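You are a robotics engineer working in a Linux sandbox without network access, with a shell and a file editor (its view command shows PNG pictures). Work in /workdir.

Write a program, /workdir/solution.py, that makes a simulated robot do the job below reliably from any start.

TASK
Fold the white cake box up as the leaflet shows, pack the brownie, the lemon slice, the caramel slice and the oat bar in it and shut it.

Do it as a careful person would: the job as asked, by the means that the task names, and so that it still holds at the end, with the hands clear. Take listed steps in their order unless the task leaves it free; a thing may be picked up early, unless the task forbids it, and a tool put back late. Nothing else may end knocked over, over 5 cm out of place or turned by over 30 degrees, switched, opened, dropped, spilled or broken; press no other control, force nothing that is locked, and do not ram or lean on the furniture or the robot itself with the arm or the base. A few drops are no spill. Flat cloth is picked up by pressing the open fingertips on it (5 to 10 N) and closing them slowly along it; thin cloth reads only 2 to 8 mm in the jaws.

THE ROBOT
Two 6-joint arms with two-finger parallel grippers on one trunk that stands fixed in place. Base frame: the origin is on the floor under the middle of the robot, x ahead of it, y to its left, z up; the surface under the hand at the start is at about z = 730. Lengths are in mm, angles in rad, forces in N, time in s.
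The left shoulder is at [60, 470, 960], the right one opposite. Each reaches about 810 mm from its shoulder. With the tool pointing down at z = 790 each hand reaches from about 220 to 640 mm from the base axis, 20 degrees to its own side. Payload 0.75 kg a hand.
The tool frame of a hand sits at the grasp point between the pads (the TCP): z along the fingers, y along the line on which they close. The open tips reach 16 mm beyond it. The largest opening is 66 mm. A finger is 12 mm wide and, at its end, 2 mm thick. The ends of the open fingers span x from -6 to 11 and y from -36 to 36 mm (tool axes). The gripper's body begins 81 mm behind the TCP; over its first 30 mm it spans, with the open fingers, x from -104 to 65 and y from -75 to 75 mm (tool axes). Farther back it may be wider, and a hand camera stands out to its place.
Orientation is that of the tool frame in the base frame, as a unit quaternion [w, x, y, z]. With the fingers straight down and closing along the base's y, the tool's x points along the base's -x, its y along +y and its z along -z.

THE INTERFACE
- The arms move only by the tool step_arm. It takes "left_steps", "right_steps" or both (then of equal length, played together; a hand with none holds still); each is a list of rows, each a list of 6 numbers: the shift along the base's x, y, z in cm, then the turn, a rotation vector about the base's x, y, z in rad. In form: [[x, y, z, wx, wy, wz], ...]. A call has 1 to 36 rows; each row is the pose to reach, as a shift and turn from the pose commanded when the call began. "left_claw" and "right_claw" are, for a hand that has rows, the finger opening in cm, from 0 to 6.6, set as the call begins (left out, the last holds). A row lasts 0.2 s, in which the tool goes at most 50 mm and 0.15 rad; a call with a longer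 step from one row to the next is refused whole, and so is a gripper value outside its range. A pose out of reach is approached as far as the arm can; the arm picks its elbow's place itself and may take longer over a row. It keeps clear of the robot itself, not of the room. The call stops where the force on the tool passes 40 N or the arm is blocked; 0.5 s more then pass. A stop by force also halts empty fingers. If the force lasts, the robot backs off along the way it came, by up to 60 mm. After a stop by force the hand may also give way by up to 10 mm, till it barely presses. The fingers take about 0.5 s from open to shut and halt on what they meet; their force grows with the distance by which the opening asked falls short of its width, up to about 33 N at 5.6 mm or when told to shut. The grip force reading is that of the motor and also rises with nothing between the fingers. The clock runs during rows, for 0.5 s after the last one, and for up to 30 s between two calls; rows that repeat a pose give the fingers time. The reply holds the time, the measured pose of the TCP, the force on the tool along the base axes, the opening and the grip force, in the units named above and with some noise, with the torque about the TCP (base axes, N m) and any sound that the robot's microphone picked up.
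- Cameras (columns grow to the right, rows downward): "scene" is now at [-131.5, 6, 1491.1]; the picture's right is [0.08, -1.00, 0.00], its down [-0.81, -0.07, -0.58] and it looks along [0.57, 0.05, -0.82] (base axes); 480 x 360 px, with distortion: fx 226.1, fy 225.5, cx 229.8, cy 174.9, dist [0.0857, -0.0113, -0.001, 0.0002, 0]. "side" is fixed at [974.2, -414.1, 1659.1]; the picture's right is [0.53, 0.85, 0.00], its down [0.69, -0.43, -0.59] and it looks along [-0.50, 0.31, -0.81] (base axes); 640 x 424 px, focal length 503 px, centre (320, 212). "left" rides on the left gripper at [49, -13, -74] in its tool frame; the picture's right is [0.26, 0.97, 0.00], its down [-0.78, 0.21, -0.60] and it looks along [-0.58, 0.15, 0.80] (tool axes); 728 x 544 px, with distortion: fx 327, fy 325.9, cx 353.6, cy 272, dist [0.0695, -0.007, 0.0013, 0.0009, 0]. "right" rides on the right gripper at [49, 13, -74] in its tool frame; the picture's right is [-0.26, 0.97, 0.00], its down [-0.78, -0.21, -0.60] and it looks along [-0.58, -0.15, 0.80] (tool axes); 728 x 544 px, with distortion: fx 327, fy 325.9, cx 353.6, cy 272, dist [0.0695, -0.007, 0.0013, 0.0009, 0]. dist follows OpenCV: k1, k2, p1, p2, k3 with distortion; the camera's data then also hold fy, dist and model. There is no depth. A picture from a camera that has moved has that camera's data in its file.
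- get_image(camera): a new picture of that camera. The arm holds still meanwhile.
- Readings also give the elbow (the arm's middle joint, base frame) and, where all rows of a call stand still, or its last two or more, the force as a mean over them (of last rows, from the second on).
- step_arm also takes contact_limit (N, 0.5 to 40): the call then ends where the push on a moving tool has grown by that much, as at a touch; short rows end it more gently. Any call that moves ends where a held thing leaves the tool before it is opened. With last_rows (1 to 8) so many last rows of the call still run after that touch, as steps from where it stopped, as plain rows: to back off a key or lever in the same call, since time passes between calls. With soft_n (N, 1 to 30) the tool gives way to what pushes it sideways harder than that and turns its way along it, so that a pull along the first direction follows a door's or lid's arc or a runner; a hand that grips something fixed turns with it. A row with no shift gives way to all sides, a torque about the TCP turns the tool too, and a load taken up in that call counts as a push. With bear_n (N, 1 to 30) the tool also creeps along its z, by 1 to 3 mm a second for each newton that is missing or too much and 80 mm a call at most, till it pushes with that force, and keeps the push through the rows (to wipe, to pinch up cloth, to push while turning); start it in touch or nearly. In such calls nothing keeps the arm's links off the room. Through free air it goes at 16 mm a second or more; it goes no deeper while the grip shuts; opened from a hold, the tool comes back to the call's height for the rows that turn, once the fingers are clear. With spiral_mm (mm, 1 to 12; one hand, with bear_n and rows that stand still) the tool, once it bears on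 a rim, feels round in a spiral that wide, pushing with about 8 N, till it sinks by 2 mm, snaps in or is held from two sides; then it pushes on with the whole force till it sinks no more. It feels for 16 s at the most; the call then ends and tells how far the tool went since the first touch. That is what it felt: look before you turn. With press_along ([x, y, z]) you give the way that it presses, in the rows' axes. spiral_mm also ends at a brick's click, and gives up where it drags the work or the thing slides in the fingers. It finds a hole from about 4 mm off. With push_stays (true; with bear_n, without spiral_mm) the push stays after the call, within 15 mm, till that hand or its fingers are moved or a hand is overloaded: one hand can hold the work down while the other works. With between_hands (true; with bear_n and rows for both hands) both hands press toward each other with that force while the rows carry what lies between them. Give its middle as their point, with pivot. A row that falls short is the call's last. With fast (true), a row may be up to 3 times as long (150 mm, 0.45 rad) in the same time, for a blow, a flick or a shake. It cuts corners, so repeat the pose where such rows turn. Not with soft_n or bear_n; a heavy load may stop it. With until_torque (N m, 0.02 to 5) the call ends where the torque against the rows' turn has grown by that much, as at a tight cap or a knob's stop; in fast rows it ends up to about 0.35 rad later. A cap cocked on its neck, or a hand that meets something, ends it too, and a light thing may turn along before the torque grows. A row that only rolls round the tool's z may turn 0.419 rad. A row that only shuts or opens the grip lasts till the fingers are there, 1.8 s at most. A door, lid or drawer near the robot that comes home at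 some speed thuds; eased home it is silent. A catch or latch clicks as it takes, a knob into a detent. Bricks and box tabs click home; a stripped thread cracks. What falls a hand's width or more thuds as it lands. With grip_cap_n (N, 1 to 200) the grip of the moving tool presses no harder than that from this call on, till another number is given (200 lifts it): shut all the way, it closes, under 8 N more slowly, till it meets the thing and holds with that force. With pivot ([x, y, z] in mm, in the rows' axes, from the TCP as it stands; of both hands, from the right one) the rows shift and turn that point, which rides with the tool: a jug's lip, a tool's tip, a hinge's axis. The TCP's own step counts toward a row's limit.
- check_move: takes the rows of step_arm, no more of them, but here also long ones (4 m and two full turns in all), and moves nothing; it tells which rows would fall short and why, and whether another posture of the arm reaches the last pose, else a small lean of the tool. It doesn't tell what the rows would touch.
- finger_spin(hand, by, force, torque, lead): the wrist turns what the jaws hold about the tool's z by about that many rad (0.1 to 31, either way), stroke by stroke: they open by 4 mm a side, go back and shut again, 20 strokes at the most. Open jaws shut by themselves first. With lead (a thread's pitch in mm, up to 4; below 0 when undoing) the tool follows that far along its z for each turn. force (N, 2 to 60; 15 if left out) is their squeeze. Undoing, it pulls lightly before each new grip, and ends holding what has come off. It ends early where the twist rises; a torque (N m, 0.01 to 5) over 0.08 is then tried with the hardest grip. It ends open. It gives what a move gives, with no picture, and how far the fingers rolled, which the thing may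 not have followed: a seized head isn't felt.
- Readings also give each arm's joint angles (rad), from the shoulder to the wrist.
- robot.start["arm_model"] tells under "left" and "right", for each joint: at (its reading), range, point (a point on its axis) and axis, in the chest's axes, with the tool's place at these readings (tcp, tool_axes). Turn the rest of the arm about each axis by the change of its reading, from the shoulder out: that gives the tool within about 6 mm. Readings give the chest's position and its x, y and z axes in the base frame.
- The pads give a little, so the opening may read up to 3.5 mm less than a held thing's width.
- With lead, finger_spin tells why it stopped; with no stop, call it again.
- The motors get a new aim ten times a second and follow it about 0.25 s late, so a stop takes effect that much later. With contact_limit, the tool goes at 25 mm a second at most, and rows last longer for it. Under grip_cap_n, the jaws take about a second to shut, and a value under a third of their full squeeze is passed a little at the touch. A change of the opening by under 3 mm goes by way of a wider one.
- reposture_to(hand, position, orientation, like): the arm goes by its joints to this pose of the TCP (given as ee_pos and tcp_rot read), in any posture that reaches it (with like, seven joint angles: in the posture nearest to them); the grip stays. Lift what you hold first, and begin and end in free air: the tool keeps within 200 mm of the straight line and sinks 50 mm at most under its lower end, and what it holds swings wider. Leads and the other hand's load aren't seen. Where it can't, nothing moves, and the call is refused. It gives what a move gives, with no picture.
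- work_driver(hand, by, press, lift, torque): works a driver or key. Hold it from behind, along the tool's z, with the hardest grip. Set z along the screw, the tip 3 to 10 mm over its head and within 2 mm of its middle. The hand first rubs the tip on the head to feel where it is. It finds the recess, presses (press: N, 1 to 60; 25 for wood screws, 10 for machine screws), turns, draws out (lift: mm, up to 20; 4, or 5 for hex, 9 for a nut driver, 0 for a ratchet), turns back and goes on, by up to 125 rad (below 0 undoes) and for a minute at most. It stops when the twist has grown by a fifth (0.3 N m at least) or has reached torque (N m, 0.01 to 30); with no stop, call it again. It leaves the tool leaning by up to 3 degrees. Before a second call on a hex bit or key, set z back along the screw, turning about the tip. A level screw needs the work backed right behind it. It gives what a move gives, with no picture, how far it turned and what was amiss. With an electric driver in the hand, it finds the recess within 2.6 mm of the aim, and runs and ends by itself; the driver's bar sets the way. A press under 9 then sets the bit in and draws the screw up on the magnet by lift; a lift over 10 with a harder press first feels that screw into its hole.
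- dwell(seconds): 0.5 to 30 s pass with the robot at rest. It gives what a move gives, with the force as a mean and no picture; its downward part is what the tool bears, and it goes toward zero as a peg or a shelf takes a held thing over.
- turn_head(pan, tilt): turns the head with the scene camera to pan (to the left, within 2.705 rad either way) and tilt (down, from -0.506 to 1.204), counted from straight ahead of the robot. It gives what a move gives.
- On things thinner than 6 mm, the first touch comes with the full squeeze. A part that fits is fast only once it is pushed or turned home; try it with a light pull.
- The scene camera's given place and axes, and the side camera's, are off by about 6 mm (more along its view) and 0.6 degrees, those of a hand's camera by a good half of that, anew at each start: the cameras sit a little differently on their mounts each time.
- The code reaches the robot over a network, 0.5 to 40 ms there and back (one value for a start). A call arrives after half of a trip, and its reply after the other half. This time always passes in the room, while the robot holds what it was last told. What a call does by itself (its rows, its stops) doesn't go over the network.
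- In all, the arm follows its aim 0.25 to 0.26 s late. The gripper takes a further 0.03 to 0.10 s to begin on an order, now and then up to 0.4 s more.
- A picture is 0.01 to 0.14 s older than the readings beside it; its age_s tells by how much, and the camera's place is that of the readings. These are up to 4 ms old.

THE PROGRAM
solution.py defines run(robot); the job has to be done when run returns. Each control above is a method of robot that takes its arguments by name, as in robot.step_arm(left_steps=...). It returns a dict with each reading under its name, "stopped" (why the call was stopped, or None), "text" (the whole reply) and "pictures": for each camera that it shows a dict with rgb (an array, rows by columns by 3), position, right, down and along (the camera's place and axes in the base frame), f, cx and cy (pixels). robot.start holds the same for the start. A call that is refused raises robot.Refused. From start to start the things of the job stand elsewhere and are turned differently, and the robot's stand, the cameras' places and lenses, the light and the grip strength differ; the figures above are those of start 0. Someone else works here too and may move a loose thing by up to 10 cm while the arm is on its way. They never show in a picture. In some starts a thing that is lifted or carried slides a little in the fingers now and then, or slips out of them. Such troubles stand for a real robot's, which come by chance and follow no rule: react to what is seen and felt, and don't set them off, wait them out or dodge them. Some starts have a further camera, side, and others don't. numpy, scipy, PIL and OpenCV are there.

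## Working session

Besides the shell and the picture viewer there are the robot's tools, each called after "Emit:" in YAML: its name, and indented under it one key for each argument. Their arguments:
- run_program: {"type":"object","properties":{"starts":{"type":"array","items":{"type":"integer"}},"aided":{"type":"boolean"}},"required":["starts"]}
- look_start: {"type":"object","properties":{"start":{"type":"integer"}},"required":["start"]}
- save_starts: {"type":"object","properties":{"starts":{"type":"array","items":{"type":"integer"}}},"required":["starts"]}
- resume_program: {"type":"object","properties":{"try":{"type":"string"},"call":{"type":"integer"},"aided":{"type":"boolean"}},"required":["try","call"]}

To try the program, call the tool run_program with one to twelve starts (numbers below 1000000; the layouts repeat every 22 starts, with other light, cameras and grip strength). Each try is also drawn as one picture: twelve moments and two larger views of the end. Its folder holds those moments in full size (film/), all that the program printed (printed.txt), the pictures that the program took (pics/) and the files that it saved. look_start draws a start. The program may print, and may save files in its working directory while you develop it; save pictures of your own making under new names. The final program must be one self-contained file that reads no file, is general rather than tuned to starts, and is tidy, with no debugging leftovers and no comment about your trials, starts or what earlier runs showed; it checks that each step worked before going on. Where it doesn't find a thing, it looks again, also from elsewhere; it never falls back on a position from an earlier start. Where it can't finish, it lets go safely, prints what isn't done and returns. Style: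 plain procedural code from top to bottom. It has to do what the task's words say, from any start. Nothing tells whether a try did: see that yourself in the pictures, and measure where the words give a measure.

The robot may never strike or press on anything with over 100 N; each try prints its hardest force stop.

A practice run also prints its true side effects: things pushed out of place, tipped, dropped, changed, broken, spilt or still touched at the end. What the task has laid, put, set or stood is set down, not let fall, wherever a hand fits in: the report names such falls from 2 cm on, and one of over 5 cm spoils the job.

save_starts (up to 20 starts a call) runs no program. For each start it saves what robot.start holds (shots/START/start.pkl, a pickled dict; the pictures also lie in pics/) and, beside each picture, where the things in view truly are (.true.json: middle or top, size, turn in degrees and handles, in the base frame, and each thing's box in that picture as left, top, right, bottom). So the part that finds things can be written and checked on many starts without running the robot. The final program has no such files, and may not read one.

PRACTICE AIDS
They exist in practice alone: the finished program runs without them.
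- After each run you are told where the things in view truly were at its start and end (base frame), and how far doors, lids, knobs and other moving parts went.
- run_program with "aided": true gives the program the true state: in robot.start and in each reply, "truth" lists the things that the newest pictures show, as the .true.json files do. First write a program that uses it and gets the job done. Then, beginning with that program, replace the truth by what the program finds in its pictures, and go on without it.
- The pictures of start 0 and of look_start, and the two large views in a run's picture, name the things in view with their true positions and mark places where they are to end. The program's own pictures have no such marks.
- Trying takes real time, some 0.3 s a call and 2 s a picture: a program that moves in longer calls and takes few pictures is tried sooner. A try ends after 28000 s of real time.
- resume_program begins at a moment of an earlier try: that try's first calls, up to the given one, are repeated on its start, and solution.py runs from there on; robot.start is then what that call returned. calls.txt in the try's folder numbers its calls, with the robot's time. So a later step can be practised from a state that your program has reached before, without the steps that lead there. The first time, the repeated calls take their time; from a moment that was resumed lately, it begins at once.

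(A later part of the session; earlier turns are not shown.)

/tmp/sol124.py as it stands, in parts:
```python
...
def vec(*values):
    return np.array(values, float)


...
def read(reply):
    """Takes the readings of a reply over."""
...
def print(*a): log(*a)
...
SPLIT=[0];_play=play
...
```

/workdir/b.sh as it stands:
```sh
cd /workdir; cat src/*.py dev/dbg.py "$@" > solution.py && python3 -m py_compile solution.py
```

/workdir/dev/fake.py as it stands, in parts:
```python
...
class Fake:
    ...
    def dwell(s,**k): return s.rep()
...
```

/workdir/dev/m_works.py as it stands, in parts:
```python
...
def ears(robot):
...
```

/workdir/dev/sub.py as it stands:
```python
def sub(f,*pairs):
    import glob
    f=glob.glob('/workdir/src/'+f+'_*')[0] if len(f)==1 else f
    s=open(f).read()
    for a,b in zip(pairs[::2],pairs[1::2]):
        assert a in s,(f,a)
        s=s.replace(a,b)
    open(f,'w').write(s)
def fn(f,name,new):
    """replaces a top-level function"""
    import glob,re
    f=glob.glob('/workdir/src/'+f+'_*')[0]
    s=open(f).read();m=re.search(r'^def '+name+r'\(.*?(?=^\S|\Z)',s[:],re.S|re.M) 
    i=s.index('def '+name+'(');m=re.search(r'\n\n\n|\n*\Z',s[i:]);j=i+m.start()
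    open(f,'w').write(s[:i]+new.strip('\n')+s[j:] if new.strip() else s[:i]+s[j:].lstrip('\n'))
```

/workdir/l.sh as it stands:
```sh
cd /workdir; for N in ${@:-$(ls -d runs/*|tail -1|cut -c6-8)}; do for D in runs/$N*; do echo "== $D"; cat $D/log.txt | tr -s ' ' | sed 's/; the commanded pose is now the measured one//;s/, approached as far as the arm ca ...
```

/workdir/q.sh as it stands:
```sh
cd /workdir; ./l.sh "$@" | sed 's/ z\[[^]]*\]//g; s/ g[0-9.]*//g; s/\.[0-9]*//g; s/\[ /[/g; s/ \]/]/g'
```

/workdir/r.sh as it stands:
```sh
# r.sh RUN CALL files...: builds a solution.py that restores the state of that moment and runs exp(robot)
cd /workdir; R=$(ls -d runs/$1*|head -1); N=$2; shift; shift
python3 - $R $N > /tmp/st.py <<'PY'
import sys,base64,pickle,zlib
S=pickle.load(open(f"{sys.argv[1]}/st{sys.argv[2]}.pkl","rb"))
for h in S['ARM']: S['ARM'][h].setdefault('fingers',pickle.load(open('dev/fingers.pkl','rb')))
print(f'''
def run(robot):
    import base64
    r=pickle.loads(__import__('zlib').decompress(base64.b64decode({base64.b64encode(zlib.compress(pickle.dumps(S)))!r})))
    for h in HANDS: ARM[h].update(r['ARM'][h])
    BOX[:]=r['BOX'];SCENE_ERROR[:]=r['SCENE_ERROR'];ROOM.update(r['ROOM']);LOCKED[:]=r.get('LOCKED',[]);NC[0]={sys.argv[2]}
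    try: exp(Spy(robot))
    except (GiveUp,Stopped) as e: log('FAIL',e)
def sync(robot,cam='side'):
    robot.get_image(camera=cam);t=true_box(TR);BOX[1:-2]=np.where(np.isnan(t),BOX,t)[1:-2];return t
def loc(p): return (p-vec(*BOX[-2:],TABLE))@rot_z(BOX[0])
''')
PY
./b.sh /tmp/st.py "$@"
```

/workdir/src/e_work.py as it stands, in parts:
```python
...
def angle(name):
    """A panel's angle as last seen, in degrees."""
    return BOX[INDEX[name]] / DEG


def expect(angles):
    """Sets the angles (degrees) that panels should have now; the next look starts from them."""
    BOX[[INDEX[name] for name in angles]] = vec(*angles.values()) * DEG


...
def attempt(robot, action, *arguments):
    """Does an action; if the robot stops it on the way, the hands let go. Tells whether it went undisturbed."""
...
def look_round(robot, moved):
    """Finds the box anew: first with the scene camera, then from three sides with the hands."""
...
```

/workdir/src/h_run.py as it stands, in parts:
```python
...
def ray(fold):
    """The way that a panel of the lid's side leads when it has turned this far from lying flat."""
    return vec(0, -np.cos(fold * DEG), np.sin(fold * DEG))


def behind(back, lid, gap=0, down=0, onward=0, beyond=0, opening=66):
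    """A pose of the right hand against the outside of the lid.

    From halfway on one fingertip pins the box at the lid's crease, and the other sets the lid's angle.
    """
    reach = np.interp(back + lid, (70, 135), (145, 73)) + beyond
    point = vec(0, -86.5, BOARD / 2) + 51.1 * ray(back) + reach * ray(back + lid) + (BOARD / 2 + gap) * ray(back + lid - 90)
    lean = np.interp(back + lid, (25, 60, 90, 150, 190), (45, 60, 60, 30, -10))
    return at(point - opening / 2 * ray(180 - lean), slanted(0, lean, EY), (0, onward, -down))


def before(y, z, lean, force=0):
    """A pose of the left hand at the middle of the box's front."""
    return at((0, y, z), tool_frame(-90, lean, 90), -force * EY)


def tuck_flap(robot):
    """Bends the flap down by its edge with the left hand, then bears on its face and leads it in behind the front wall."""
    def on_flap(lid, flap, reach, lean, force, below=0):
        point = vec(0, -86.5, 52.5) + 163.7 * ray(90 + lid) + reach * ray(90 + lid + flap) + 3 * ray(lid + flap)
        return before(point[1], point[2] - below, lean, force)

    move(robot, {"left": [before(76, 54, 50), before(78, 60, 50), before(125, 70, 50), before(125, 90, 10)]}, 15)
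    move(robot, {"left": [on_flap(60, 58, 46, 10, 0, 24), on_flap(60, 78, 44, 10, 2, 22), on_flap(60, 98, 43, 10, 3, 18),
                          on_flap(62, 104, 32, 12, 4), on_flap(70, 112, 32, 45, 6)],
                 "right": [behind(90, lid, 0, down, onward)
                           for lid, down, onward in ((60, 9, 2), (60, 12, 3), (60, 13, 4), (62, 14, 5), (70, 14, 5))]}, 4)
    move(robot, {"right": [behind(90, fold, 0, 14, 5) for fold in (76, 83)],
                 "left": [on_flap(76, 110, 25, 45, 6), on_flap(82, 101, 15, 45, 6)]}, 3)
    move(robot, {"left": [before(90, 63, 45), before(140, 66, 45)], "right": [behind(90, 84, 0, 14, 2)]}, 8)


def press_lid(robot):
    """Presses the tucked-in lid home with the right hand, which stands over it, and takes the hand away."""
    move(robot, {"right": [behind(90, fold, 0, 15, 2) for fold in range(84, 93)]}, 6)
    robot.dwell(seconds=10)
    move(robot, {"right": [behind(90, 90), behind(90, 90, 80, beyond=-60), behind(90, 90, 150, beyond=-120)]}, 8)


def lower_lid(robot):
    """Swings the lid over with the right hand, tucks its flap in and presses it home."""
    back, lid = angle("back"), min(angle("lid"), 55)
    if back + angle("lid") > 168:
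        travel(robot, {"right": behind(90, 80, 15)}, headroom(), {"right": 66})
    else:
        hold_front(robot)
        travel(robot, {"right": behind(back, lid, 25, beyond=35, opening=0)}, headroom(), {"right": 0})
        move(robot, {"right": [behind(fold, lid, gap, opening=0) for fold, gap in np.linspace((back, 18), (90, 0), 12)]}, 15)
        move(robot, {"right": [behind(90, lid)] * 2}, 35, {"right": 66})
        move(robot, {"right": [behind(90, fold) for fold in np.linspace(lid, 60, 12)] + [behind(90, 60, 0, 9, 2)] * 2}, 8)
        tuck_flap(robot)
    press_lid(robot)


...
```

View /tmp/s.png

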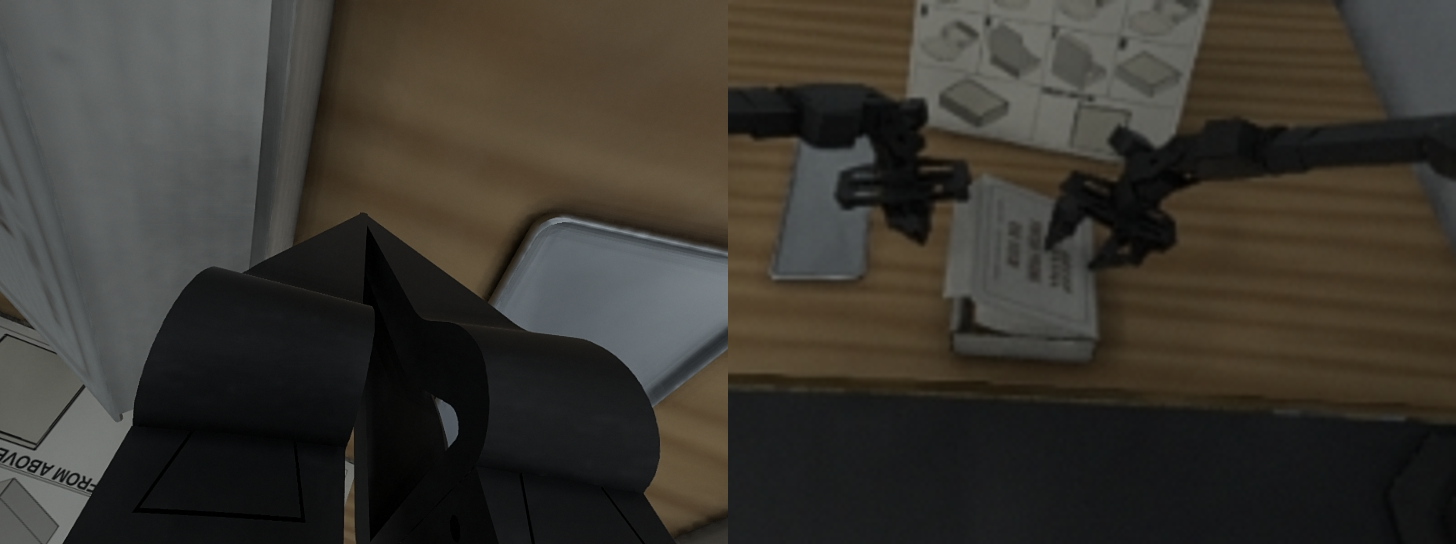

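```bash
cd /workdir; grep -n '"flap"\|"lid"\|wing"' src/b_see.py | cut -c1-200; grep -n 'STOP' runs/150_start240/log.txt | cut -c1-80; python3 - <<'E'
import sys;sys.path.insert(0,'dev')
from sub import *
s=open('src/h_run.py').read();i=s.index('def tuck_flap');j=s.index('def press_lid')
open('dev/oldtuck.py','w').write(s[i:j].replace('def tuck_flap','def old_tuck'))
fn('h','tuck_flap','''
def flap_point(lid, flap, reach):
    """The y and z of a point of the flap, this far from its crease, when the back wall stands upright."""
    return (vec(0, -86.5, 52.5) + 163.7 * ray(90 + lid) + reach * ray(90 + lid + flap))[1:]


def at_edge(lid, flap, lean, force=0):
    """The left hand with the back of a finger against the flap's edge."""
    return before(*(flap_point(lid, flap, 45) - 16 * ray(90 + lean)[1:] - 7.6 * ray(lean)[1:]), lean, force)


def on_flap(lid, flap, reach, lean, force):
    """The left hand with its fingertips on the flap's face."""
    return before(*(flap_point(lid, flap, reach) + 3 * ray(lid + flap)[1:]), lean, force)


def tuck_flap(robot):
    """Leads the flap in behind the front wall with the left hand while the right one lowers the lid.

    The fingers come up under the flap's edge, since the lid may sink by its own weight. They bend the
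    flap down by that edge, then bear on its face.
    """
    flap = min(angle("flap"), 64)
    move(robot, {"left": [before(76, 54, 50), before(80, 59, 50), before(flap_point(70, flap, 45)[0] - 3, 60, 55),
                          at_edge(64, flap, 55), at_edge(64, flap, 10)]}, 10)
    move(robot, {"left": [at_edge(64, fold, 10, force) for fold, force in np.linspace((flap + 4, 2), (98, 3), 4)]
                 + [on_flap(62, 104, 32, 12, 4), on_flap(70, 112, 32, 45, 6)],
                 "right": [behind(90, lid, 0, 14, onward) for lid, onward in zip((60, 60, 60, 60, 62, 70), (2, 3, 3, 4, 5, 5))]}, 4)
    move(robot, {"right": [behind(90, fold, 0, 14, 5) for fold in (76, 83)],
                 "left": [on_flap(76, 110, 25, 45, 6), on_flap(82, 101, 15, 45, 6)]}, 3)
    move(robot, {"left": [before(90, 63, 45), before(140, 66, 45)], "right": [behind(90, 84, 0, 14, 2)]}, 8)
''')
E
cat > dev/e2.py <<'E'
def exp(robot):
    global move
    _m=move;n=[0]
    def move(robot,ways,step=25.0,*a,**k):
        if step==10: WATCH[0]='B L Fl y';TRACE.append('left');SPLIT[:]=[4,4]
        if step==8 and len(ways)==2: SPLIT[:]=[0]
        _m(robot,ways,step,*a,**k)
    lower_lid(robot)
E
cat > j.sh <<'E'
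cd /workdir; ./q.sh "$@" | sed 's/ l:w[0-9]*//;s/ r:w[0-9]*//' | awk '/^[0-9]+: [lr] \[/{printf "\n%s",$0;next}{sub(/^[0-9]+:/,"");printf " |%s",$0}END{print ""}'
E
chmod +x j.sh; ./r.sh 150_start240 418 dev/e2.py
```

```text
107:    ("lid", "back", (0, -137.6), (0, -1), both_halves((98.3, -301.3), (98.3, -137.6))),
108:    ("flap", "lid", (0, -301.3), (0, -1), both_halves((81, -344.5), (92.3, -301.3)))]
117:        (" wing", "lid", (97.1, 0), (1, 0), [(98.3, -294), (140.3, -278.3), (140.3, -191.5), (132, -176),
45:215: STOP stopped in row 1 (left hand): the held thing left the tool; the com
100:447: STOP stopped in row 14 (right hand): the force on the tool passed its l
```

Emit:
resume_program:
  try: "150_start240"
  call: 418
  aided: true

```text
start 240: the program ran to its end; ended at 1203 s after 37 calls; force stops 0; side effects: none; picture: runs/157_start240/film.png
truly, at the start (base frame, mm): white cake box middle [418.0, -88.0, 731.0], turned 173.0 degrees; brownie middle [426.0, 234.0, 746.0], turned -83.0 degrees; white cake box inside top [418.0, -89.0, 733.0], turned 173.0 degrees; lemon slice middle [497.0, 246.0, 744.0], turned -88.0 degrees; caramel slice middle [569.0, 253.0, 745.0], turned -90.0 degrees; oat bar middle [641.0, 250.0, 745.0], turned -84.0 degrees; white cake box right side middle [292.0, -73.0, 731.0], turned to 0.0 degrees (shut 90.0, open 0.0); white cake box right front ear middle [305.0, 39.0, 731.0], turned to -0.0 degrees (shut 90.0, open 0.0); white cake box right back ear middle [279.0, -184.0, 731.0], turned to 0.0 degrees (shut 90.0, open 0.0); white cake box front wall middle [431.0, 24.0, 731.0], turned to -0.0 degrees (shut 90.0, open 0.0); white cake box back wall middle [405.0, -199.0, 731.0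], turned to -0.0 degrees (shut 90.0, open 0.0); white cake box wall top middle [434.0, 53.0, 731.0], turned to -0.0 degrees (shut 90.0, open 0.0); white cake box inner wall middle [437.0, 81.0, 731.0], turned to -0.0 degrees (shut 90.0, open 0.0); small steel tray middle [533.0, 245.0, 735.0], turned -86.0 degrees; white cake box right lid wing middle [277.0, -296.0, 731.0], turned to 0.0 degrees (shut 90.0, open 0.0); chimney biscuit middle [518.0, 478.0, 766.0], turned -90.0 degrees
truly, at the end (base frame, mm): white cake box middle [383.0, -41.0, 731.0], turned 179.0 degrees; brownie middle [439.0, 0.0, 745.0], turned -91.0 degrees; white cake box inside top [383.0, -43.0, 733.0], turned 179.0 degrees; lemon slice middle [384.0, -2.0, 743.0], turned -90.0 degrees; caramel slice middle [386.0, -86.0, 744.0], turned -91.0 degrees; oat bar middle [332.0, -10.0, 744.0], turned -91.0 degrees; white cake box wall top middle [385.0, 42.0, 783.0], turned to 85.6 degrees (shut 90.0, open 0.0); white cake box front wall middle [385.0, 46.0, 757.0], turned to 89.5 degrees (shut 90.0, open 0.0); white cake box inner wall middle [385.0, 39.0, 758.0], turned to 93.6 degrees (shut 90.0, open 0.0); white cake box lid flap middle [382.0, -95.0, 943.0], turned to 23.1 degrees (shut 90.0, open 0.0); white cake box lid middle [381.0, -134.0, 850.0], turned to 54.9 degrees (shut 90.0, open 0.0); white cake box left lid wing middle [478.0, -116.0, 847.0], turned to 91.1 degrees (shut 90.0, open 0.0); white cake box right lid wing middle [284.0, -111.0, 847.0], turned to 90.4 degrees (shut 90.0, open 0.0); white cake box right side middle [281.0, -39.0, 757.0], turned to 89.1 degrees (shut 90.0, open 0.0); white cake box left side middle [485.0, -44.0, 757.0], turned to 89.1 degrees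 (shut 90.0, open 0.0); white cake box back wall middle [380.0, -143.0, 752.0], turned to 52.8 degrees (shut 90.0, open 0.0)
truly, parts that move: white cake box right side turns from 90 (shut) to 0 (open) degrees: 0 at the start, 0 to 89.1 on the way, 89.1 at the end; white cake box right front ear turns from 90 (shut) to 0 (open) degrees: -0 at the start, -0 to -0 on the way, -0 at the end; white cake box right back ear turns from 90 (shut) to 0 (open) degrees: 0 at the start, 0 to 90.1 on the way, 90.1 at the end; white cake box front wall turns from 90 (shut) to 0 (open) degrees: -0 at the start, -0 to 90.5 on the way, 89.5 at the end; white cake box back wall turns from 90 (shut) to 0 (open) degrees: -0 at the start, -0 to 90.5 on the way, 52.8 at the end; white cake box wall top turns from 90 (shut) to 0 (open) degrees: -0 at the start, -0 to 85.9 on the way, 85.6 at the end; white cake box inner wall turns from 90 (shut) to 0 (open) degrees: -0 at the start, -0 to 93.6 on the way, 93.6 at the end; white cake box right lid wing turns from 90 (shut) to 0 (open) degrees: 0 at the start, 0 to 90.4 on the way, 90.4 at the end
```

```bash
cd /workdir; ./j.sh
```

```text
 |== runs/157_start240
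425: l [382 56 58] w0 F[1 -1 1] | B90 L65 Fl62 y-42
427: l [384 47 80] w0 F[0 -0 -4] | B90 L66 Fl62 y-42
429: l [383 54 79] w0 F[-5 4 0] | B90 L66 Fl62 y-42
431: l [384 60 80] w0 F[-4 6 1] | B90 L67 Fl62 y-41
433: l [380 44 72] w0 F[-5 7 2] | B88 L84 Fl61 y-41
435: l [384 36 70] w0 F[3 2 -2] | B87 L83 Fl66 y-42
437: l [375 23 84] w0 F[1 0 -4] | B90 L83 Fl60 y-42
439: l [375 18 98] w0 F[1 -1 -4] | B90 L81 Fl60 y-42
441: l [375 17 92] w0 F[6 -6 -2] | B90 L83 Fl59 y-42
443: l [371 17 80] w0 F[-0 -0 2] | B90 L83 Fl58 y-42
445: l [371 19 71] w0 F[0 -1 3] | B90 L83 Fl57 y-42
447: l [372 24 66] w0 F[0 -1 3] | B90 L85 Fl45 y-42
449: l [383 98 66] w0 F[5 -4 -4] | B90 L86 Fl42 y-42
451: l [382 99 66] w0 F[4 -3 -3] | B90 L88 Fl6 y-42
453: l [383 99 67] w0 F[4 -2 -3]
454: l [383 99 67] w0 F[2 -2 -2] | B53 L55 Fl23 y-41
```

```bash
cd /workdir; python3 -c "
from PIL import Image
d='runs/156_start240/pics/'
Image.open(d+'498_right.png').point(lambda v:min(255,int(255*(v/255)**0.6))).save('/tmp/s.png')"; grep -l 'L6[0-9] Fl' runs/*/log.txt | tr '\n' ' '
```

```text
runs/094_start123/log.txt runs/120_start238/log.txt runs/121_start238/log.txt runs/123_start238/log.txt runs/155_start240/log.txt runs/156_start240/log.txt runs/157_start240/log.txt 
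```

View /tmp/s.png

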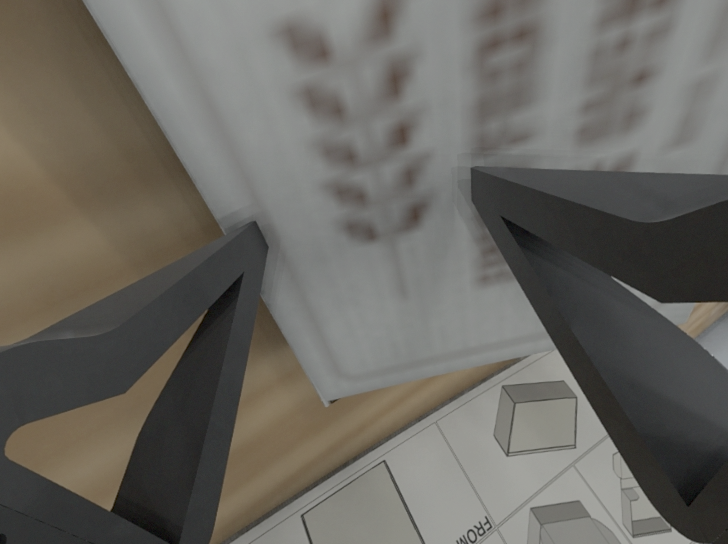

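```bash
cd /workdir; for n in 120 121 123; do ./j.sh $n | tail -16 | cut -c1-150; done; grep -n -A9 '^def behind' runs/120_start238/solution.py | cut -c1-170;  grep -A14 '^def tuck_flap' runs/120_start238/solution.py | grep behind | cut -c1-170
```

```text
520: l [376 66 108] w0 F[-3 3 3] r [378 -80 68] w65 F[1 -1 15] | th0 B90 L70 Fl62 Wf89 x377 y-31
522: l [376 61 90] w0 F[-3 3 3] r [378 -80 68] w65 F[1 -1 13] | th0 B90 L70 Fl62 x377 y-31
524: l [377 43 80] w0 F[-2 6 3] r [378 -80 68] w65 F[4 -0 18] | th0 B90 L70 Fl95 x377 y-31
526: l [377 34 79] w0 F[-3 9 3] r [378 -80 68] w65 F[1 -2 18] | th0 B90 L70 Fl115 x377 y-31
528: l [372 42 58] w0 F[0 2 0] r [378 -77 59] w66 F[-3 -10 18] | th0 B90 L82 Fl107 x377 y-31
530: l [374 86 63] w0 F[4 -4 -5] r [378 -77 58] w66 F[0 -1 18] | th0 B90 L84 Fl95 x377 y-31
532: l [374 108 64] w0 F[4 -3 -5] r [378 -77 58] w66 F[5 5 10] | th0 B90 L84 Fl94 Wf89 x377 y-31
534: l [374 108 64] w0 F[3 -2 -5] r [378 -77 54] w66 F[-2 -6 17] | th0 B89 L92 Fl88 Wf89 x377 y-31
536: l [374 108 65] w0 F[3 -2 -5] r [378 -76 52] w66 F[-4 -6 19] | th0 B90 L92 Fl88 Wf89 x377 y-31
538: l [374 108 66] w0 F[1 -2 -3] r [378 -75 52] w66 F[-1 -4 19]
539: l [375 109 110] w0 F[4 -2 -5] r [377 -76 53] w66 F[6 7 -0] | th0 B89 L93 Wn91 Wf89 x377 y-30
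541: l [374 110 118] w0 F[4 -2 -4] r [376 -100 82] w66 F[6 7 -3] | th0 B89 L93 Fl87 Wn91 Wf89 x377 y-30
543: l [376 108 120] w0 F[-1 0 -1] r [377 -127 121] w66 F[7 6 -1] | th0 B89 L93 Fl87 x377 y-30
545: l [373 109 119] w0 F[2 0 0] r [377 -157 155] w66 F[6 6 -0] | th0 B89 Fl87 x377 y-30
547: l [375 108 120] w0 F[-4 3 2] r [377 -187 192] w66 F[6 5 -0] | th0 B89 L93 Fl87 x377 y-30
549: l [375 108 119] w0 F[1 -0 1] r [377 -196 203] w66 F[6 5 0] | th0 B89 L93 Fl87 Wf89 x377 y-30
 |== runs/121_start238 | th=0 F=90 T=86 I=94 B=26 L=-2 Fl=65 Sn=90 Efn=90 Ebn=84 Wn=91 Sf=88 Eff=90 Ebf=88 Wf=89 x=377 y=-31
474: l [378 43 62] w0 F[-4 3 2] r [377 -402 238] w65 F[0 0 0] | th0 B27 Fl62 x377 y-32
476: l [377 44 54] w0 F[-2 1 17] r [377 -402 238] w65 F[0 0 -0] | th0 B27 Fl62 x377 y-32
478: l [377 44 54] w0 F[-2 0 18] r [377 -338 73] w0 F[2 0 2] | th0 L-2 Fl62 Wn91 Wf89 x377 y-32
480: l [377 44 54] w0 F[-1 0 16] r [377 -124 175] w0 F[-5 -3 1] | th0 L7 Fl62 Wn91 Wf89 x377 y-32
482: l [377 44 54] w0 F[-1 0 16] r [378 -141 147] w66 F[1 -0 3] | th0 B85 L6 Fl62 Wn91 Wf89 x377 y-32
484: l [377 44 54] w0 F[-1 0 16] r [378 -83 75] w65 F[-3 -6 15] | th0 B90 L59 Fl62 Wn91 Wf89 x377 y-32
486: l [375 99 132] w0 F[6 -3 -4] r [378 -82 75] w65 F[-3 -4 15] | th0 B90 L63 Fl62 Wn91 Wf89 x377 y-32
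488: l [375 99 132] w0 F[4 -3 -4] r [378 -79 68] w65 F[-3 -6 14] | th0 B90 L71 Fl62 Wn91 Wf89 x377 y-32
490: l [369 26 81] w0 F[-3 3 2] r [377 -78 66] w65 F[2 -1 16] | th0 B90 L83 Fl60 Wn91 Wf89 x377 y-32
492: l [366 32 68] w0 F[0 -3 3] r [378 -76 59] w66 F[-2 -8 17] | th0 B90 L85 Fl46 Wf89 x377 y-31
494: l [374 108 65] w0 F[4 -3 -5] r [377 -76 57] w66 F[-2 -4 18] | th0 B90 L86 Fl42 Wf89 x377 y-31
496: l [373 108 65] w0 F[2 -2 -3] r [378 -75 55] w65 F[-6 -11 22] | th0 B90 L88 Fl2 Wf89 x377 y-31
498: l [374 108 66] w0 F[1 -1 -2] r [378 -74 55] w65 F[-3 -7 21]
499: l [375 108 119] w0 F[3 -2 -4] r [377 -197 203] w65 F[6 5 0] | th0 B53 L55 Fl18 Wn91 Wf89 x377 y-31
 |== runs/123_start238
481: l [376 77 91] w0 F[-5 6 0] | B90 L63 Fl62 y-31
483: l [376 62 89] w0 F[-4 7 1] | B90 L64 Fl67 y-31
485: l [376 50 82] w0 F[-5 8 0] | B90 L63 Fl88 y-32
487: l [376 39 82] w0 F[2 -0 -3] | B90 L60 Fl103 y-31
489: l [374 35 94] w0 F[0 2 -4] | B90 L61 Fl106 y-31
491: l [373 33 90] w0 F[6 -4 -0] | B90 L64 Fl111 y-31
493: l [372 33 78] w0 F[0 1 2] | B90 L69 Fl115 y-31
495: l [371 36 67] w0 F[1 0 3] | B90 L75 Fl116 y-31
497: l [372 43 60] w0 F[0 2 1] | B90 L82 Fl106 y-31
499: l [375 108 64] w0 F[5 -2 -4] | B90 L84 Fl95 y-31
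501: l [375 108 64] w0 F[4 -2 -4] | B89 L93 Fl87 y-31
503: l [375 109 65] w0 F[3 -2 -3]
504: l [377 107 121] w0 F[0 -0 -3] | B88 L94 Fl86 y-30
```

```bash
cd /workdir; python3 - <<'E'
import sys;sys.path.insert(0,'dev')
from sub import *
sub('h','(145, 73)','(145, 71)','behind(90, 60, 0, 9, 2)','behind(90, 60, 0, 7, 2)',
'''[behind(90, lid, 0, 14, onward) for lid, onward in zip((60, 60, 60, 60, 62, 70), (2, 3, 3, 4, 5, 5))]}, 4)''',
'''[behind(90, lid, 0, down, down / 3)
                           for lid, down in zip((60, 60, 60, 60, 62, 70), (7, 7, 9, 11, 13, 14))]}, 4)''',
"since the lid may sink by its own weight.","since the pinning finger may turn the lid on.",
"flap_point(lid, flap, 45)","flap_point(lid, flap, 43)","flap_point(70, flap, 45)[0] - 3","flap_point(70, flap, 43)[0] - 2")
E
./r.sh 150_start240 418 dev/e2.py
```

```text
(no output)
```

Emit:
resume_program:
  try: "150_start240"
  call: 418
  aided: true

```text
start 240: the program ran to its end; ended at 1202 s after 37 calls; force stops 0; side effects: none; picture: runs/158_start240/film.png
truly, at the start (base frame, mm): white cake box middle [418.0, -88.0, 731.0], turned 173.0 degrees; brownie middle [426.0, 234.0, 746.0], turned -83.0 degrees; white cake box inside top [418.0, -89.0, 733.0], turned 173.0 degrees; lemon slice middle [497.0, 246.0, 744.0], turned -88.0 degrees; caramel slice middle [569.0, 253.0, 745.0], turned -90.0 degrees; oat bar middle [641.0, 250.0, 745.0], turned -84.0 degrees; white cake box right side middle [292.0, -73.0, 731.0], turned to 0.0 degrees (shut 90.0, open 0.0); white cake box right front ear middle [305.0, 39.0, 731.0], turned to -0.0 degrees (shut 90.0, open 0.0); white cake box right back ear middle [279.0, -184.0, 731.0], turned to 0.0 degrees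 (shut 90.0, open 0.0); white cake box front wall middle [431.0, 24.0, 731.0], turned to -0.0 degrees (shut 90.0, open 0.0); white cake box back wall middle [405.0, -199.0, 731.0], turned to -0.0 degrees (shut 90.0, open 0.0); white cake box wall top middle [434.0, 53.0, 731.0], turned to -0.0 degrees (shut 90.0, open 0.0); white cake box inner wall middle [437.0, 81.0, 731.0], turned to -0.0 degrees (shut 90.0, open 0.0); small steel tray middle [533.0, 245.0, 735.0], turned -86.0 degrees; white cake box right lid wing middle [277.0, -296.0, 731.0], turned to 0.0 degrees (shut 90.0, open 0.0); chimney biscuit middle [518.0, 478.0, 766.0], turned -90.0 degrees
truly, at the end (base frame, mm): white cake box middle [383.0, -40.0, 731.0], turned 179.0 degrees; brownie middle [438.0, 1.0, 745.0], turned -91.0 degrees; white cake box inside top [383.0, -42.0, 733.0], turned 179.0 degrees; lemon slice middle [384.0, -2.0, 743.0], turned -90.0 degrees; caramel slice middle [385.0, -85.0, 744.0], turned -91.0 degrees; oat bar middle [332.0, -10.0, 744.0], turned -90.0 degrees; white cake box wall top middle [385.0, 43.0, 783.0], turned to 85.5 degrees (shut 90.0, open 0.0); white cake box front wall middle [385.0, 46.0, 757.0], turned to 89.5 degrees (shut 90.0, open 0.0); white cake box inner wall middle [385.0, 39.0, 758.0], turned to 93.6 degrees (shut 90.0, open 0.0); white cake box lid flap middle [384.0, 35.0, 756.0], turned to 86.0 degrees (shut 90.0, open 0.0); white cake box lid middle [383.0, -47.0, 780.0], turned to 93.8 degrees (shut 90.0, open 0.0); white cake box left side middle [484.0, -43.0, 757.0], turned to 89.6 degrees (shut 90.0, open 0.0); white cake box left lid wing middle [479.0, -46.0, 760.0], turned to 91.1 degrees (shut 90.0, open 0.0); white cake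 box right side middle [281.0, -38.0, 757.0], turned to 89.6 degrees (shut 90.0, open 0.0); white cake box right lid wing middle [286.0, -42.0, 760.0], turned to 90.4 degrees (shut 90.0, open 0.0); white cake box back wall middle [381.0, -128.0, 757.0], turned to 88.2 degrees (shut 90.0, open 0.0)
truly, parts that move: white cake box right side turns from 90 (shut) to 0 (open) degrees: 0 at the start, 0 to 89.6 on the way, 89.6 at the end; white cake box right front ear turns from 90 (shut) to 0 (open) degrees: -0 at the start, -0 to -0 on the way, -0 at the end; white cake box right back ear turns from 90 (shut) to 0 (open) degrees: 0 at the start, 0 to 92.2 on the way, 92.2 at the end; white cake box front wall turns from 90 (shut) to 0 (open) degrees: -0 at the start, -0 to 90.5 on the way, 89.5 at the end; white cake box back wall turns from 90 (shut) to 0 (open) degrees: -0 at the start, -0 to 90.5 on the way, 88.2 at the end; white cake box wall top turns from 90 (shut) to 0 (open) degrees: -0 at the start, -0 to 85.9 on the way, 85.5 at the end; white cake box inner wall turns from 90 (shut) to 0 (open) degrees: -0 at the start, -0 to 93.6 on the way, 93.6 at the end; white cake box right lid wing turns from 90 (shut) to 0 (open) degrees: 0 at the start, 0 to 90.4 on the way, 90.4 at the end
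```

```bash
cd /workdir; ./j.sh
```

```text
 |== runs/158_start240
425: l [380 55 57] w0 F[0 -0 2] | B90 L60 Fl62 y-42
427: l [384 46 82] w0 F[0 1 -4] | B90 L60 Fl62 y-42
429: l [384 52 82] w0 F[-3 5 0] | B90 L60 Fl61 y-41
431: l [383 58 81] w0 F[-5 6 0] | B90 L60 Fl61 y-41
433: l [384 47 72] w0 F[-4 9 1] | B90 L59 Fl80 y-41
435: l [383 33 70] w0 F[3 1 -4] | B90 L60 Fl100 y-41
437: l [383 38 71] w0 F[3 1 -12] | B90 L60 Fl94 y-41
439: l [381 25 98] w0 F[0 3 -5] | B90 L61 Fl104 y-41
441: l [380 23 87] w0 F[7 -3 0] | B90 L66 Fl112 y-41
443: l [377 24 78] w0 F[1 1 2] | B90 L70 Fl112 y-41
445: l [377 26 67] w0 F[1 2 1] | B90 L76 Fl114 y-41
447: l [380 33 61] w0 F[0 3 1] | B90 L83 Fl96 y-41
449: l [384 99 65] w0 F[5 -3 -5] | B90 L85 Fl94 y-41
451: l [384 99 65] w0 F[5 -3 -3] | B90 L92 Fl89 y-40
453: l [384 100 66] w0 F[3 -2 -3]
454: l [384 100 67] w0 F[2 -1 -2] | B88 L94 Fl86 y-40
```

```bash
cd /workdir; python3 - <<'E'
import sys;sys.path.insert(0,'dev')
from sub import *
sub('h','(98, 3), 4)','(103, 3), 4)','on_flap(62, 104, 32, 12, 4)','on_flap(63, 106, 32, 12, 4)','(60, 60, 60, 60, 62, 70)','(60, 60, 60, 60, 63, 70)')
E
cat > dev/e4.py <<'E'
def exp(robot):
    global tuck_flap
    good=tuck_flap
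    def tuck_flap(robot):
        move(robot, {"left": [before(76, 54, 50), before(80, 59, 50), before(140, 66, 45)]}, 10)
        move(robot, {"right": [behind(90, fold, 0, 14, 5) for fold in (66,76, 83)]}, 3)
    lower_lid(robot);tuck_flap=good
    robot.dwell(seconds=10)
    expect({"back": 90, "lid": 91, "flap": 89, "near back ear": 90, "far back ear": 90})
    look_round(robot, {"back": (20, 90), "lid": (0, 94), "flap": (10, 110)})
    WATCH[0]='B L Fl Ebn Ebf Wn Wf y';TRACE.append('right');SPLIT[:]=[3,3]
    attempt(robot,lower_lid)
E
./r.sh 150_start240 418 dev/e4.py
```

```text
(no output)
```

Emit:
resume_program:
  try: "150_start240"
  call: 418
  aided: true

```text
start 240: the program ran to its end; ended at 1349 s after 152 calls; force stops 0; side effects: none; picture: runs/159_start240/film.png
truly, at the start (base frame, mm): white cake box middle [418.0, -88.0, 731.0], turned 173.0 degrees; brownie middle [426.0, 234.0, 746.0], turned -83.0 degrees; white cake box inside top [418.0, -89.0, 733.0], turned 173.0 degrees; lemon slice middle [497.0, 246.0, 744.0], turned -88.0 degrees; caramel slice middle [569.0, 253.0, 745.0], turned -90.0 degrees; oat bar middle [641.0, 250.0, 745.0], turned -84.0 degrees; white cake box right side middle [292.0, -73.0, 731.0], turned to 0.0 degrees (shut 90.0, open 0.0); white cake box right front ear middle [305.0, 39.0, 731.0], turned to -0.0 degrees (shut 90.0, open 0.0); white cake box right back ear middle [279.0, -184.0, 731.0], turned to 0.0 degrees (shut 90.0, open 0.0); white cake box front wall middle [431.0, 24.0, 731.0], turned to -0.0 degrees (shut 90.0, open 0.0); white cake box back wall middle [405.0, -199.0, 731.0], turned to -0.0 degrees (shut 90.0, open 0.0); white cake box wall top middle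 [434.0, 53.0, 731.0], turned to -0.0 degrees (shut 90.0, open 0.0); white cake box inner wall middle [437.0, 81.0, 731.0], turned to -0.0 degrees (shut 90.0, open 0.0); small steel tray middle [533.0, 245.0, 735.0], turned -86.0 degrees; white cake box right lid wing middle [277.0, -296.0, 731.0], turned to 0.0 degrees (shut 90.0, open 0.0); chimney biscuit middle [518.0, 478.0, 766.0], turned -90.0 degrees
truly, at the end (base frame, mm): white cake box middle [396.0, 63.0, 731.0], turned -180.0 degrees; brownie middle [450.0, 105.0, 745.0], turned -90.0 degrees; white cake box inside top [396.0, 61.0, 733.0], turned -180.0 degrees; lemon slice middle [396.0, 101.0, 743.0], turned -88.0 degrees; caramel slice middle [401.0, 17.0, 744.0], turned -89.0 degrees; oat bar middle [344.0, 89.0, 744.0], turned -88.0 degrees; white cake box wall top middle [396.0, 146.0, 783.0], turned to 85.3 degrees (shut 90.0, open 0.0); white cake box inner wall middle [396.0, 143.0, 758.0], turned to 93.9 degrees (shut 90.0, open 0.0); white cake box front wall middle [396.0, 150.0, 757.0], turned to 89.5 degrees (shut 90.0, open 0.0); white cake box right front ear middle [324.0, 146.0, 758.0], turned to 89.6 degrees (shut 90.0, open 0.0); white cake box right side middle [294.0, 63.0, 757.0], turned to 89.0 degrees (shut 90.0, open 0.0); white cake box left side middle [498.0, 63.0, 757.0], turned to 89.1 degrees (shut 90.0, open 0.0); white cake box lid middle [397.0, -31.0, 850.0], turned to 54.5 degrees (shut 90.0, open 0.0); white cake box right lid wing middle [299.0, -11.0, 847.0], turned to 88.4 degrees (shut 90.0, open 0.0); white cake box right back ear middle [323.0, -21.0, 757.0], turned to 88.7 degrees (shut 90.0, open 0.0); white cake box back wall middle [397.0, -39.0, 752.0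], turned to 52.7 degrees (shut 90.0, open 0.0)
truly, parts that move: white cake box right side turns from 90 (shut) to 0 (open) degrees: 0 at the start, 0 to 89.1 on the way, 89 at the end; white cake box right front ear turns from 90 (shut) to 0 (open) degrees: -0 at the start, -0 to 90.9 on the way, 89.6 at the end; white cake box right back ear turns from 90 (shut) to 0 (open) degrees: 0 at the start, 0 to 121.2 on the way, 88.7 at the end; white cake box front wall turns from 90 (shut) to 0 (open) degrees: -0 at the start, -0 to 90.6 on the way, 89.5 at the end; white cake box back wall turns from 90 (shut) to 0 (open) degrees: -0 at the start, -0 to 90.5 on the way, 52.7 at the end; white cake box wall top turns from 90 (shut) to 0 (open) degrees: -0 at the start, -0 to 86.5 on the way, 85.3 at the end; white cake box inner wall turns from 90 (shut) to 0 (open) degrees: -0 at the start, -0 to 93.9 on the way, 93.9 at the end; white cake box right lid wing turns from 90 (shut) to 0 (open) degrees: 0 at the start, 0 to 90.4 on the way, 88.4 at the end
```

```bash
cd /workdir; ./j.sh | cut -c1-200 | awk 'NR<2||NR>12'
```

```text
 |== runs/159_start240 | see th=-2 F=90 T=86 I=94 B=52 L=55 Fl=23 Sn=88 Efn=90 Ebn=90 Wn=90 Sf=89 Eff=90 Ebf=88 Wf=91 x=382 y=-43 | err  | lower_lid
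464: r [379 -319 265] w0 F[1 -0 3] | L54 Ebn88 Ebf87 Wf91 y-41
466: r [377 -265 264] w0 F[0 0 3] | L54 Fl23 Ebn88 Ebf87 y-41
468: r [375 -207 260] w0 F[2 -0 3] | L54 Fl23 Ebn88 Ebf87 y-41
470: r [378 -147 255] w0 F[1 0 3] | L54 Fl23 Wn90 Wf91 y-41
472: r [377 -145 181] w0 F[2 -0 2] | L54 Fl23 Wn90 Wf91 y-41
474: r [378 -145 181] w0 F[-6 -2 0] | L54 Fl23 Wn90 Wf91 y-41
476: r [379 -149 144] w0 F[0 1 2] | B53 L54 Fl23 Wn90 Wf91 y-41
478: r [380 -124 133] w0 F[-4 -3 0] | B55 L58 Fl23 Wn90 Ebf87 Wf91 y-41
480: r [386 -108 124] w0 F[-10 -14 12] | B59 L62 Fl23 Wn90 Ebf92 Wf91 y-40
482: r [403 -100 123] w0 F[-14 -25 25] | B61 L62 Fl23 Wn90 Ebf99 Wf90 y-34
484: r [415 -89 123] w0 F[-11 -26 27] | B62 L61 Fl23 Wn89 Ebf104 Wf90 y-25
486: r [396 -103 86] w66 F[4 -2 10] | B63 L61 Ebn106 Wn89 Ebf106 y1
488: r [394 -104 84] w65 F[-0 -7 8] | B63 L60 Ebn108 Wn89 Ebf108 y1
490: r [394 -104 84] w66 F[-4 -9 10] | B64 L60 Ebn109 Wn89 Ebf110 y1
492: r [394 -103 83] w66 F[-1 -9 10] | B65 L60 Ebn111 Wn89 Ebf111 y1
494: r [394 -103 84] w65 F[-5 -11 12] | B65 L59 Ebn113 Wn89 Ebf113 y2
496: r [394 -102 83] w66 F[3 -5 20] | B66 L59 Ebn115 Wn89 Ebf115 y2
498: r [393 -103 81] w66 F[1 -7 16] | B67 L59 Ebn117 Wn88 Ebf117 y2
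500: r [393 -103 79] w66 F[2 -6 14] | B67 L58 Ebn118 Wn88 Ebf118 Wf90 y2
502: r [393 -104 78] w66 F[3 -6 14] | B68 L58 Fl23 Ebn119 Wn88 Ebf119 y2
504: r [392 -104 77] w66 F[2 -5 13] | B68 L58 Fl23 Ebn120 Wn88 Ebf120 y3
506: r [392 -104 76] w66 F[3 -4 12] | B68 L58 Fl23 Ebn121 Wn88 Ebf121 y3
508: r [392 -105 75] w66 F[2 -3 11] | B69 L57 Fl23 Ebn121 Wn88 Ebf121 y3
510: r [391 -105 74] w66 F[1 -4 11] | B69 L57 Fl23 Ebn121 Wn88 Ebf121 y3
512: r [391 -105 74] w66 F[2 -4 9] | B70 L57 Fl31 Ebn121 Wn88 Ebf121 y3
514: r [390 -104 73] w66 F[-0 -7 10] | B70 L57 Fl46 Ebn121 Wn88 Ebf121 y4
516: r [390 -104 73] w66 F[0 -6 11] | B70 L57 Fl60 Ebn121 Wn88 Ebf121 y4
518: r [391 -106 73] w65 F[2 -8 15] | B69 L57 Fl66 Ebn112 Wn88 Ebf113 y4
520: r [392 -110 72] w65 F[1 -12 18] | B62 L61 Fl70 Ebn99 Wn88 Ebf99 y7
522: r [393 -111 73] w65 F[-5 -17 18] | B60 L62 Fl70 Ebn96 Wn88 Ebf96 y8
524: r [393 -111 73] w65 F[-7 -18 20] | B60 L62 Fl67 Ebn97 Wn88 Ebf96 y9
526: r [393 -111 73] w65 F[-7 -20 21] | B59 L62 Fl50 Ebn96 Wn88 Ebf95 Wf91 y10
528: r [393 -104 72] w65 F[-1 -12 17] | B59 L62 Fl58 Ebn97 Wn88 Ebf96 Wf91 y20
530: r [380 -100 56] w65 F[-2 -7 6] | B60 L62 Fl73 Ebn98 Wn88 Ebf98 Wf91 y37
532: r [375 -98 56] w65 F[-1 -4 -0] | B60 L62 Fl75 Ebn98 Wn88 Ebf98 Wf91 y39
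534: r [376 -97 56] w65 F[-4 -10 11] | B60 L62 Fl81 Ebn98 Wn88 Wf91 y41
536: r [376 -97 47] w65 F[-4 -10 5] | B60 L62 Fl90 Ebn97 Wn88 Wf91 y49
538: r [376 -95 48] w65 F[-6 -11 10] | B60 L62 Fl93 Ebn97 Wn88 Ebf98 y51
540: r [375 -98 42] w65 F[-4 -4 4] | B59 L56 Ebn90 Ebf89 y52
542: r [376 -97 43] w65 F[2 2 -3] | B60 L55 Ebn89 Ebf87 y53
544: r [376 -97 43] w65 F[3 2 -3] | B60 L55 Ebn89 Ebf87 y53
546: r [375 -101 41] w65 F[-5 -8 4] | B54 L58 Ebn89 Ebf87 y53
548: r [375 -98 40] w65 F[-5 -9 6] | B52 L63 Ebn89 Ebf87 y58
550: r [375 -98 36] w65 F[-6 -9 5] | B52 L66 Ebn89 Ebf88 y61
552: r [375 -97 36] w65 F[-2 -6 5]
553: r [380 -100 66] w65 F[6 7 -2] | B53 L54 Ebn89 Wn88 Ebf87 y63
555: r [379 -113 85] w65 F[5 6 -2] | B53 L54 Ebn89 Wn88 y63
557: r [379 -129 104] w65 F[7 7 -3] | B53 L54 Ebn89 Wn88 y63
559: r [377 -140 121] w65 F[5 7 -2] | B53 L54 Ebn89 Wn88 y63
561: r [378 -156 139] w65 F[6 6 -1] | B53 L54 Ebn89 Wn88 y63
563: r [377 -170 156] w65 F[5 6 -1] | B53 L54 Ebn89 Wn88 y63
565: r [378 -186 174] w65 F[5 6 -0] | B53 L54 Ebn89 Wn88 y63
567: r [377 -202 192] w65 F[5 5 -0] | B53 L54 Ebn89 Wn88 y63
569: r [377 -212 203] w65 F[5 5 1] | B53 L54 Ebn89 Wn88 y63
```

```bash
cd /workdir; sed -n 96,122p src/b_see.py | cut -c1-150; python3 -c "
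from PIL import Image
import glob
f=sorted(glob.glob('runs/159_start240/pics/*_side.png'));print(len(f))
n=len(f);im=Image.new('RGB',(1500,500))
for i,c in enumerate((476,484,504)):
    k=n-1-(568-c)//2
    im.paste(Image.open(f[k]).crop((230,110,430,310)).resize((500,500),Image.BICUBIC).point(lambda v:min(255,int(255*(v/255)**0.7))),(500*i,0))
im.save('/tmp/s.png')"
```

```text
def both_halves(*half):
    return list(half) + [(-x, y) for x, y in half[::-1]]


PANELS = [
    ("base", None, (0, 0), (0, 1), both_halves((101.6, -86.5), (101.6, 86.6))),
    ("front", "base", (0, 86.6), (0, 1), both_halves((103.5, 86.6), (103.5, 137.8))),
    ("top", "front", (0, 137.8), (0, 1), both_halves((99.7, 137.8), (99.3, 144.5))),
    ("inner", "top", (0, 144.5), (0, 1),
     both_halves((99.3, 144.5), (96.3, 193.3), (73.7, 193.3), (72, 196), (40, 196), (38.3, 193.3))),
    ("back", "base", (0, -86.5), (0, -1), both_halves((101.8, -137.6), (101.8, -86.5))),
    ("lid", "back", (0, -137.6), (0, -1), both_halves((98.3, -301.3), (98.3, -137.6))),
    ("flap", "lid", (0, -301.3), (0, -1), both_halves((81, -344.5), (92.3, -301.3)))]
for side, way in SIDES.items():
    PANELS += [(side + name, parent, (way * x, y), (way * out_x, out_y), [(way * u, v) for u, v in outline][::int(way)])
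               for name, parent, (x, y), (out_x, out_y), outline in (
        (" wall", "base", (101.6, 0), (1, 0), [(101.6, -83.2), (152.8, -83.2), (152.8, 83.2), (101.6, 83.2)]),
        (" front ear", side + " wall", (0, 83.2), (0, 1),
         [(105.3, 83.2), (150.8, 83.2), (150.8, 123), (141, 142.7), (105.3, 142.7)]),
        (" back ear", side + " wall", (0, -83.2), (0, -1),
         [(105.3, -142), (141, -142), (150.8, -121.7), (150.8, -83.2), (105.3, -83.2)]),
        (" wing", "lid", (97.1, 0), (1, 0), [(98.3, -294), (140.3, -278.3), (140.3, -191.5), (132, -176),
                                             (123.5, -162), (115, -152), (107, -147), (98.3, -144.3)]))]
SLOTS = [[(x, 77), (x, 81.7), (x + 36.5, 81.7), (x + 36.5, 77)] for x in (-74.5, 38)]
INDEX = {panel[0]: index for index, panel in enumerate(PANELS)}

# The box as last seen: the angle of each panel to the one it hinges on, then its x and y.
0Traceback (most recent call last):
  File "<string>", line 8, in <module>
    im.paste(Image.open(f[k]).crop((230,110,430,310)).resize((500,500),Image.BICUBIC).point(lambda v:min(255,int(255*(v/255)**0.7))),(500*i,0))
                        ~^^^
IndexError: list index out of range
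```

View /tmp/s.png

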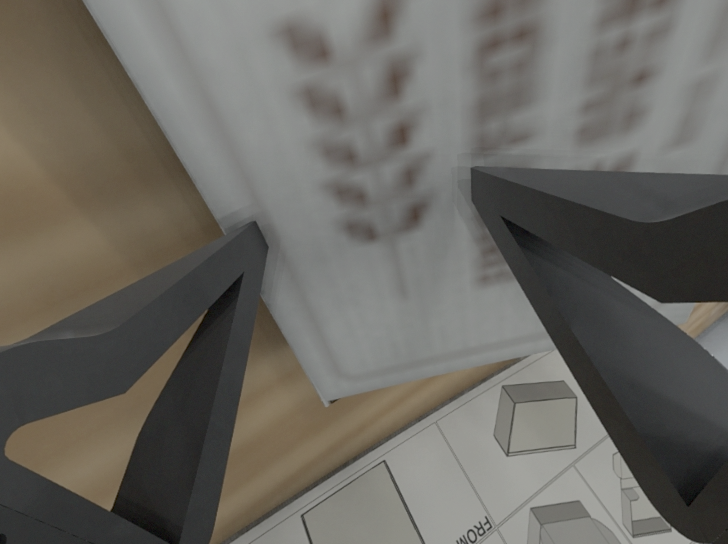

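```bash
cd /workdir; python3 - <<'E'
import sys;sys.path.insert(0,'dev')
from sub import *
sub('h','beyond=0, opening=66):','beyond=0, opening=66, farthest=145):',
'reach = np.interp(back + lid, (70, 135), (145, 71)) + beyond','reach = min(np.interp(back + lid, (70, 135), (145, 71)), farthest) + beyond',
'''tucks its flap in and presses it home."""
    back, lid = angle("back"), min(angle("lid"), 55)
''','''tucks its flap in and presses it home.

    A lid that is bent already is pushed next to its crease, or its wings would catch on the ears.
    """
    back, lid = angle("back"), min(angle("lid"), 55)
    fingers = {"opening": 0, "farthest": 145 if lid < 35 else 8}
''','beyond=35, opening=0)','beyond=35, **fingers)','gap, opening=0)','gap, **fingers)')
E
sed -i "s/SPLIT\[:\]=\[3,3\]/SPLIT[:]=[8,8]/; s/B L Fl Ebn Ebf Wn Wf y/B L Fl Ebf y/" dev/e4.py; ./r.sh 150_start240 418 dev/e4.py
```

```text
(no output)
```

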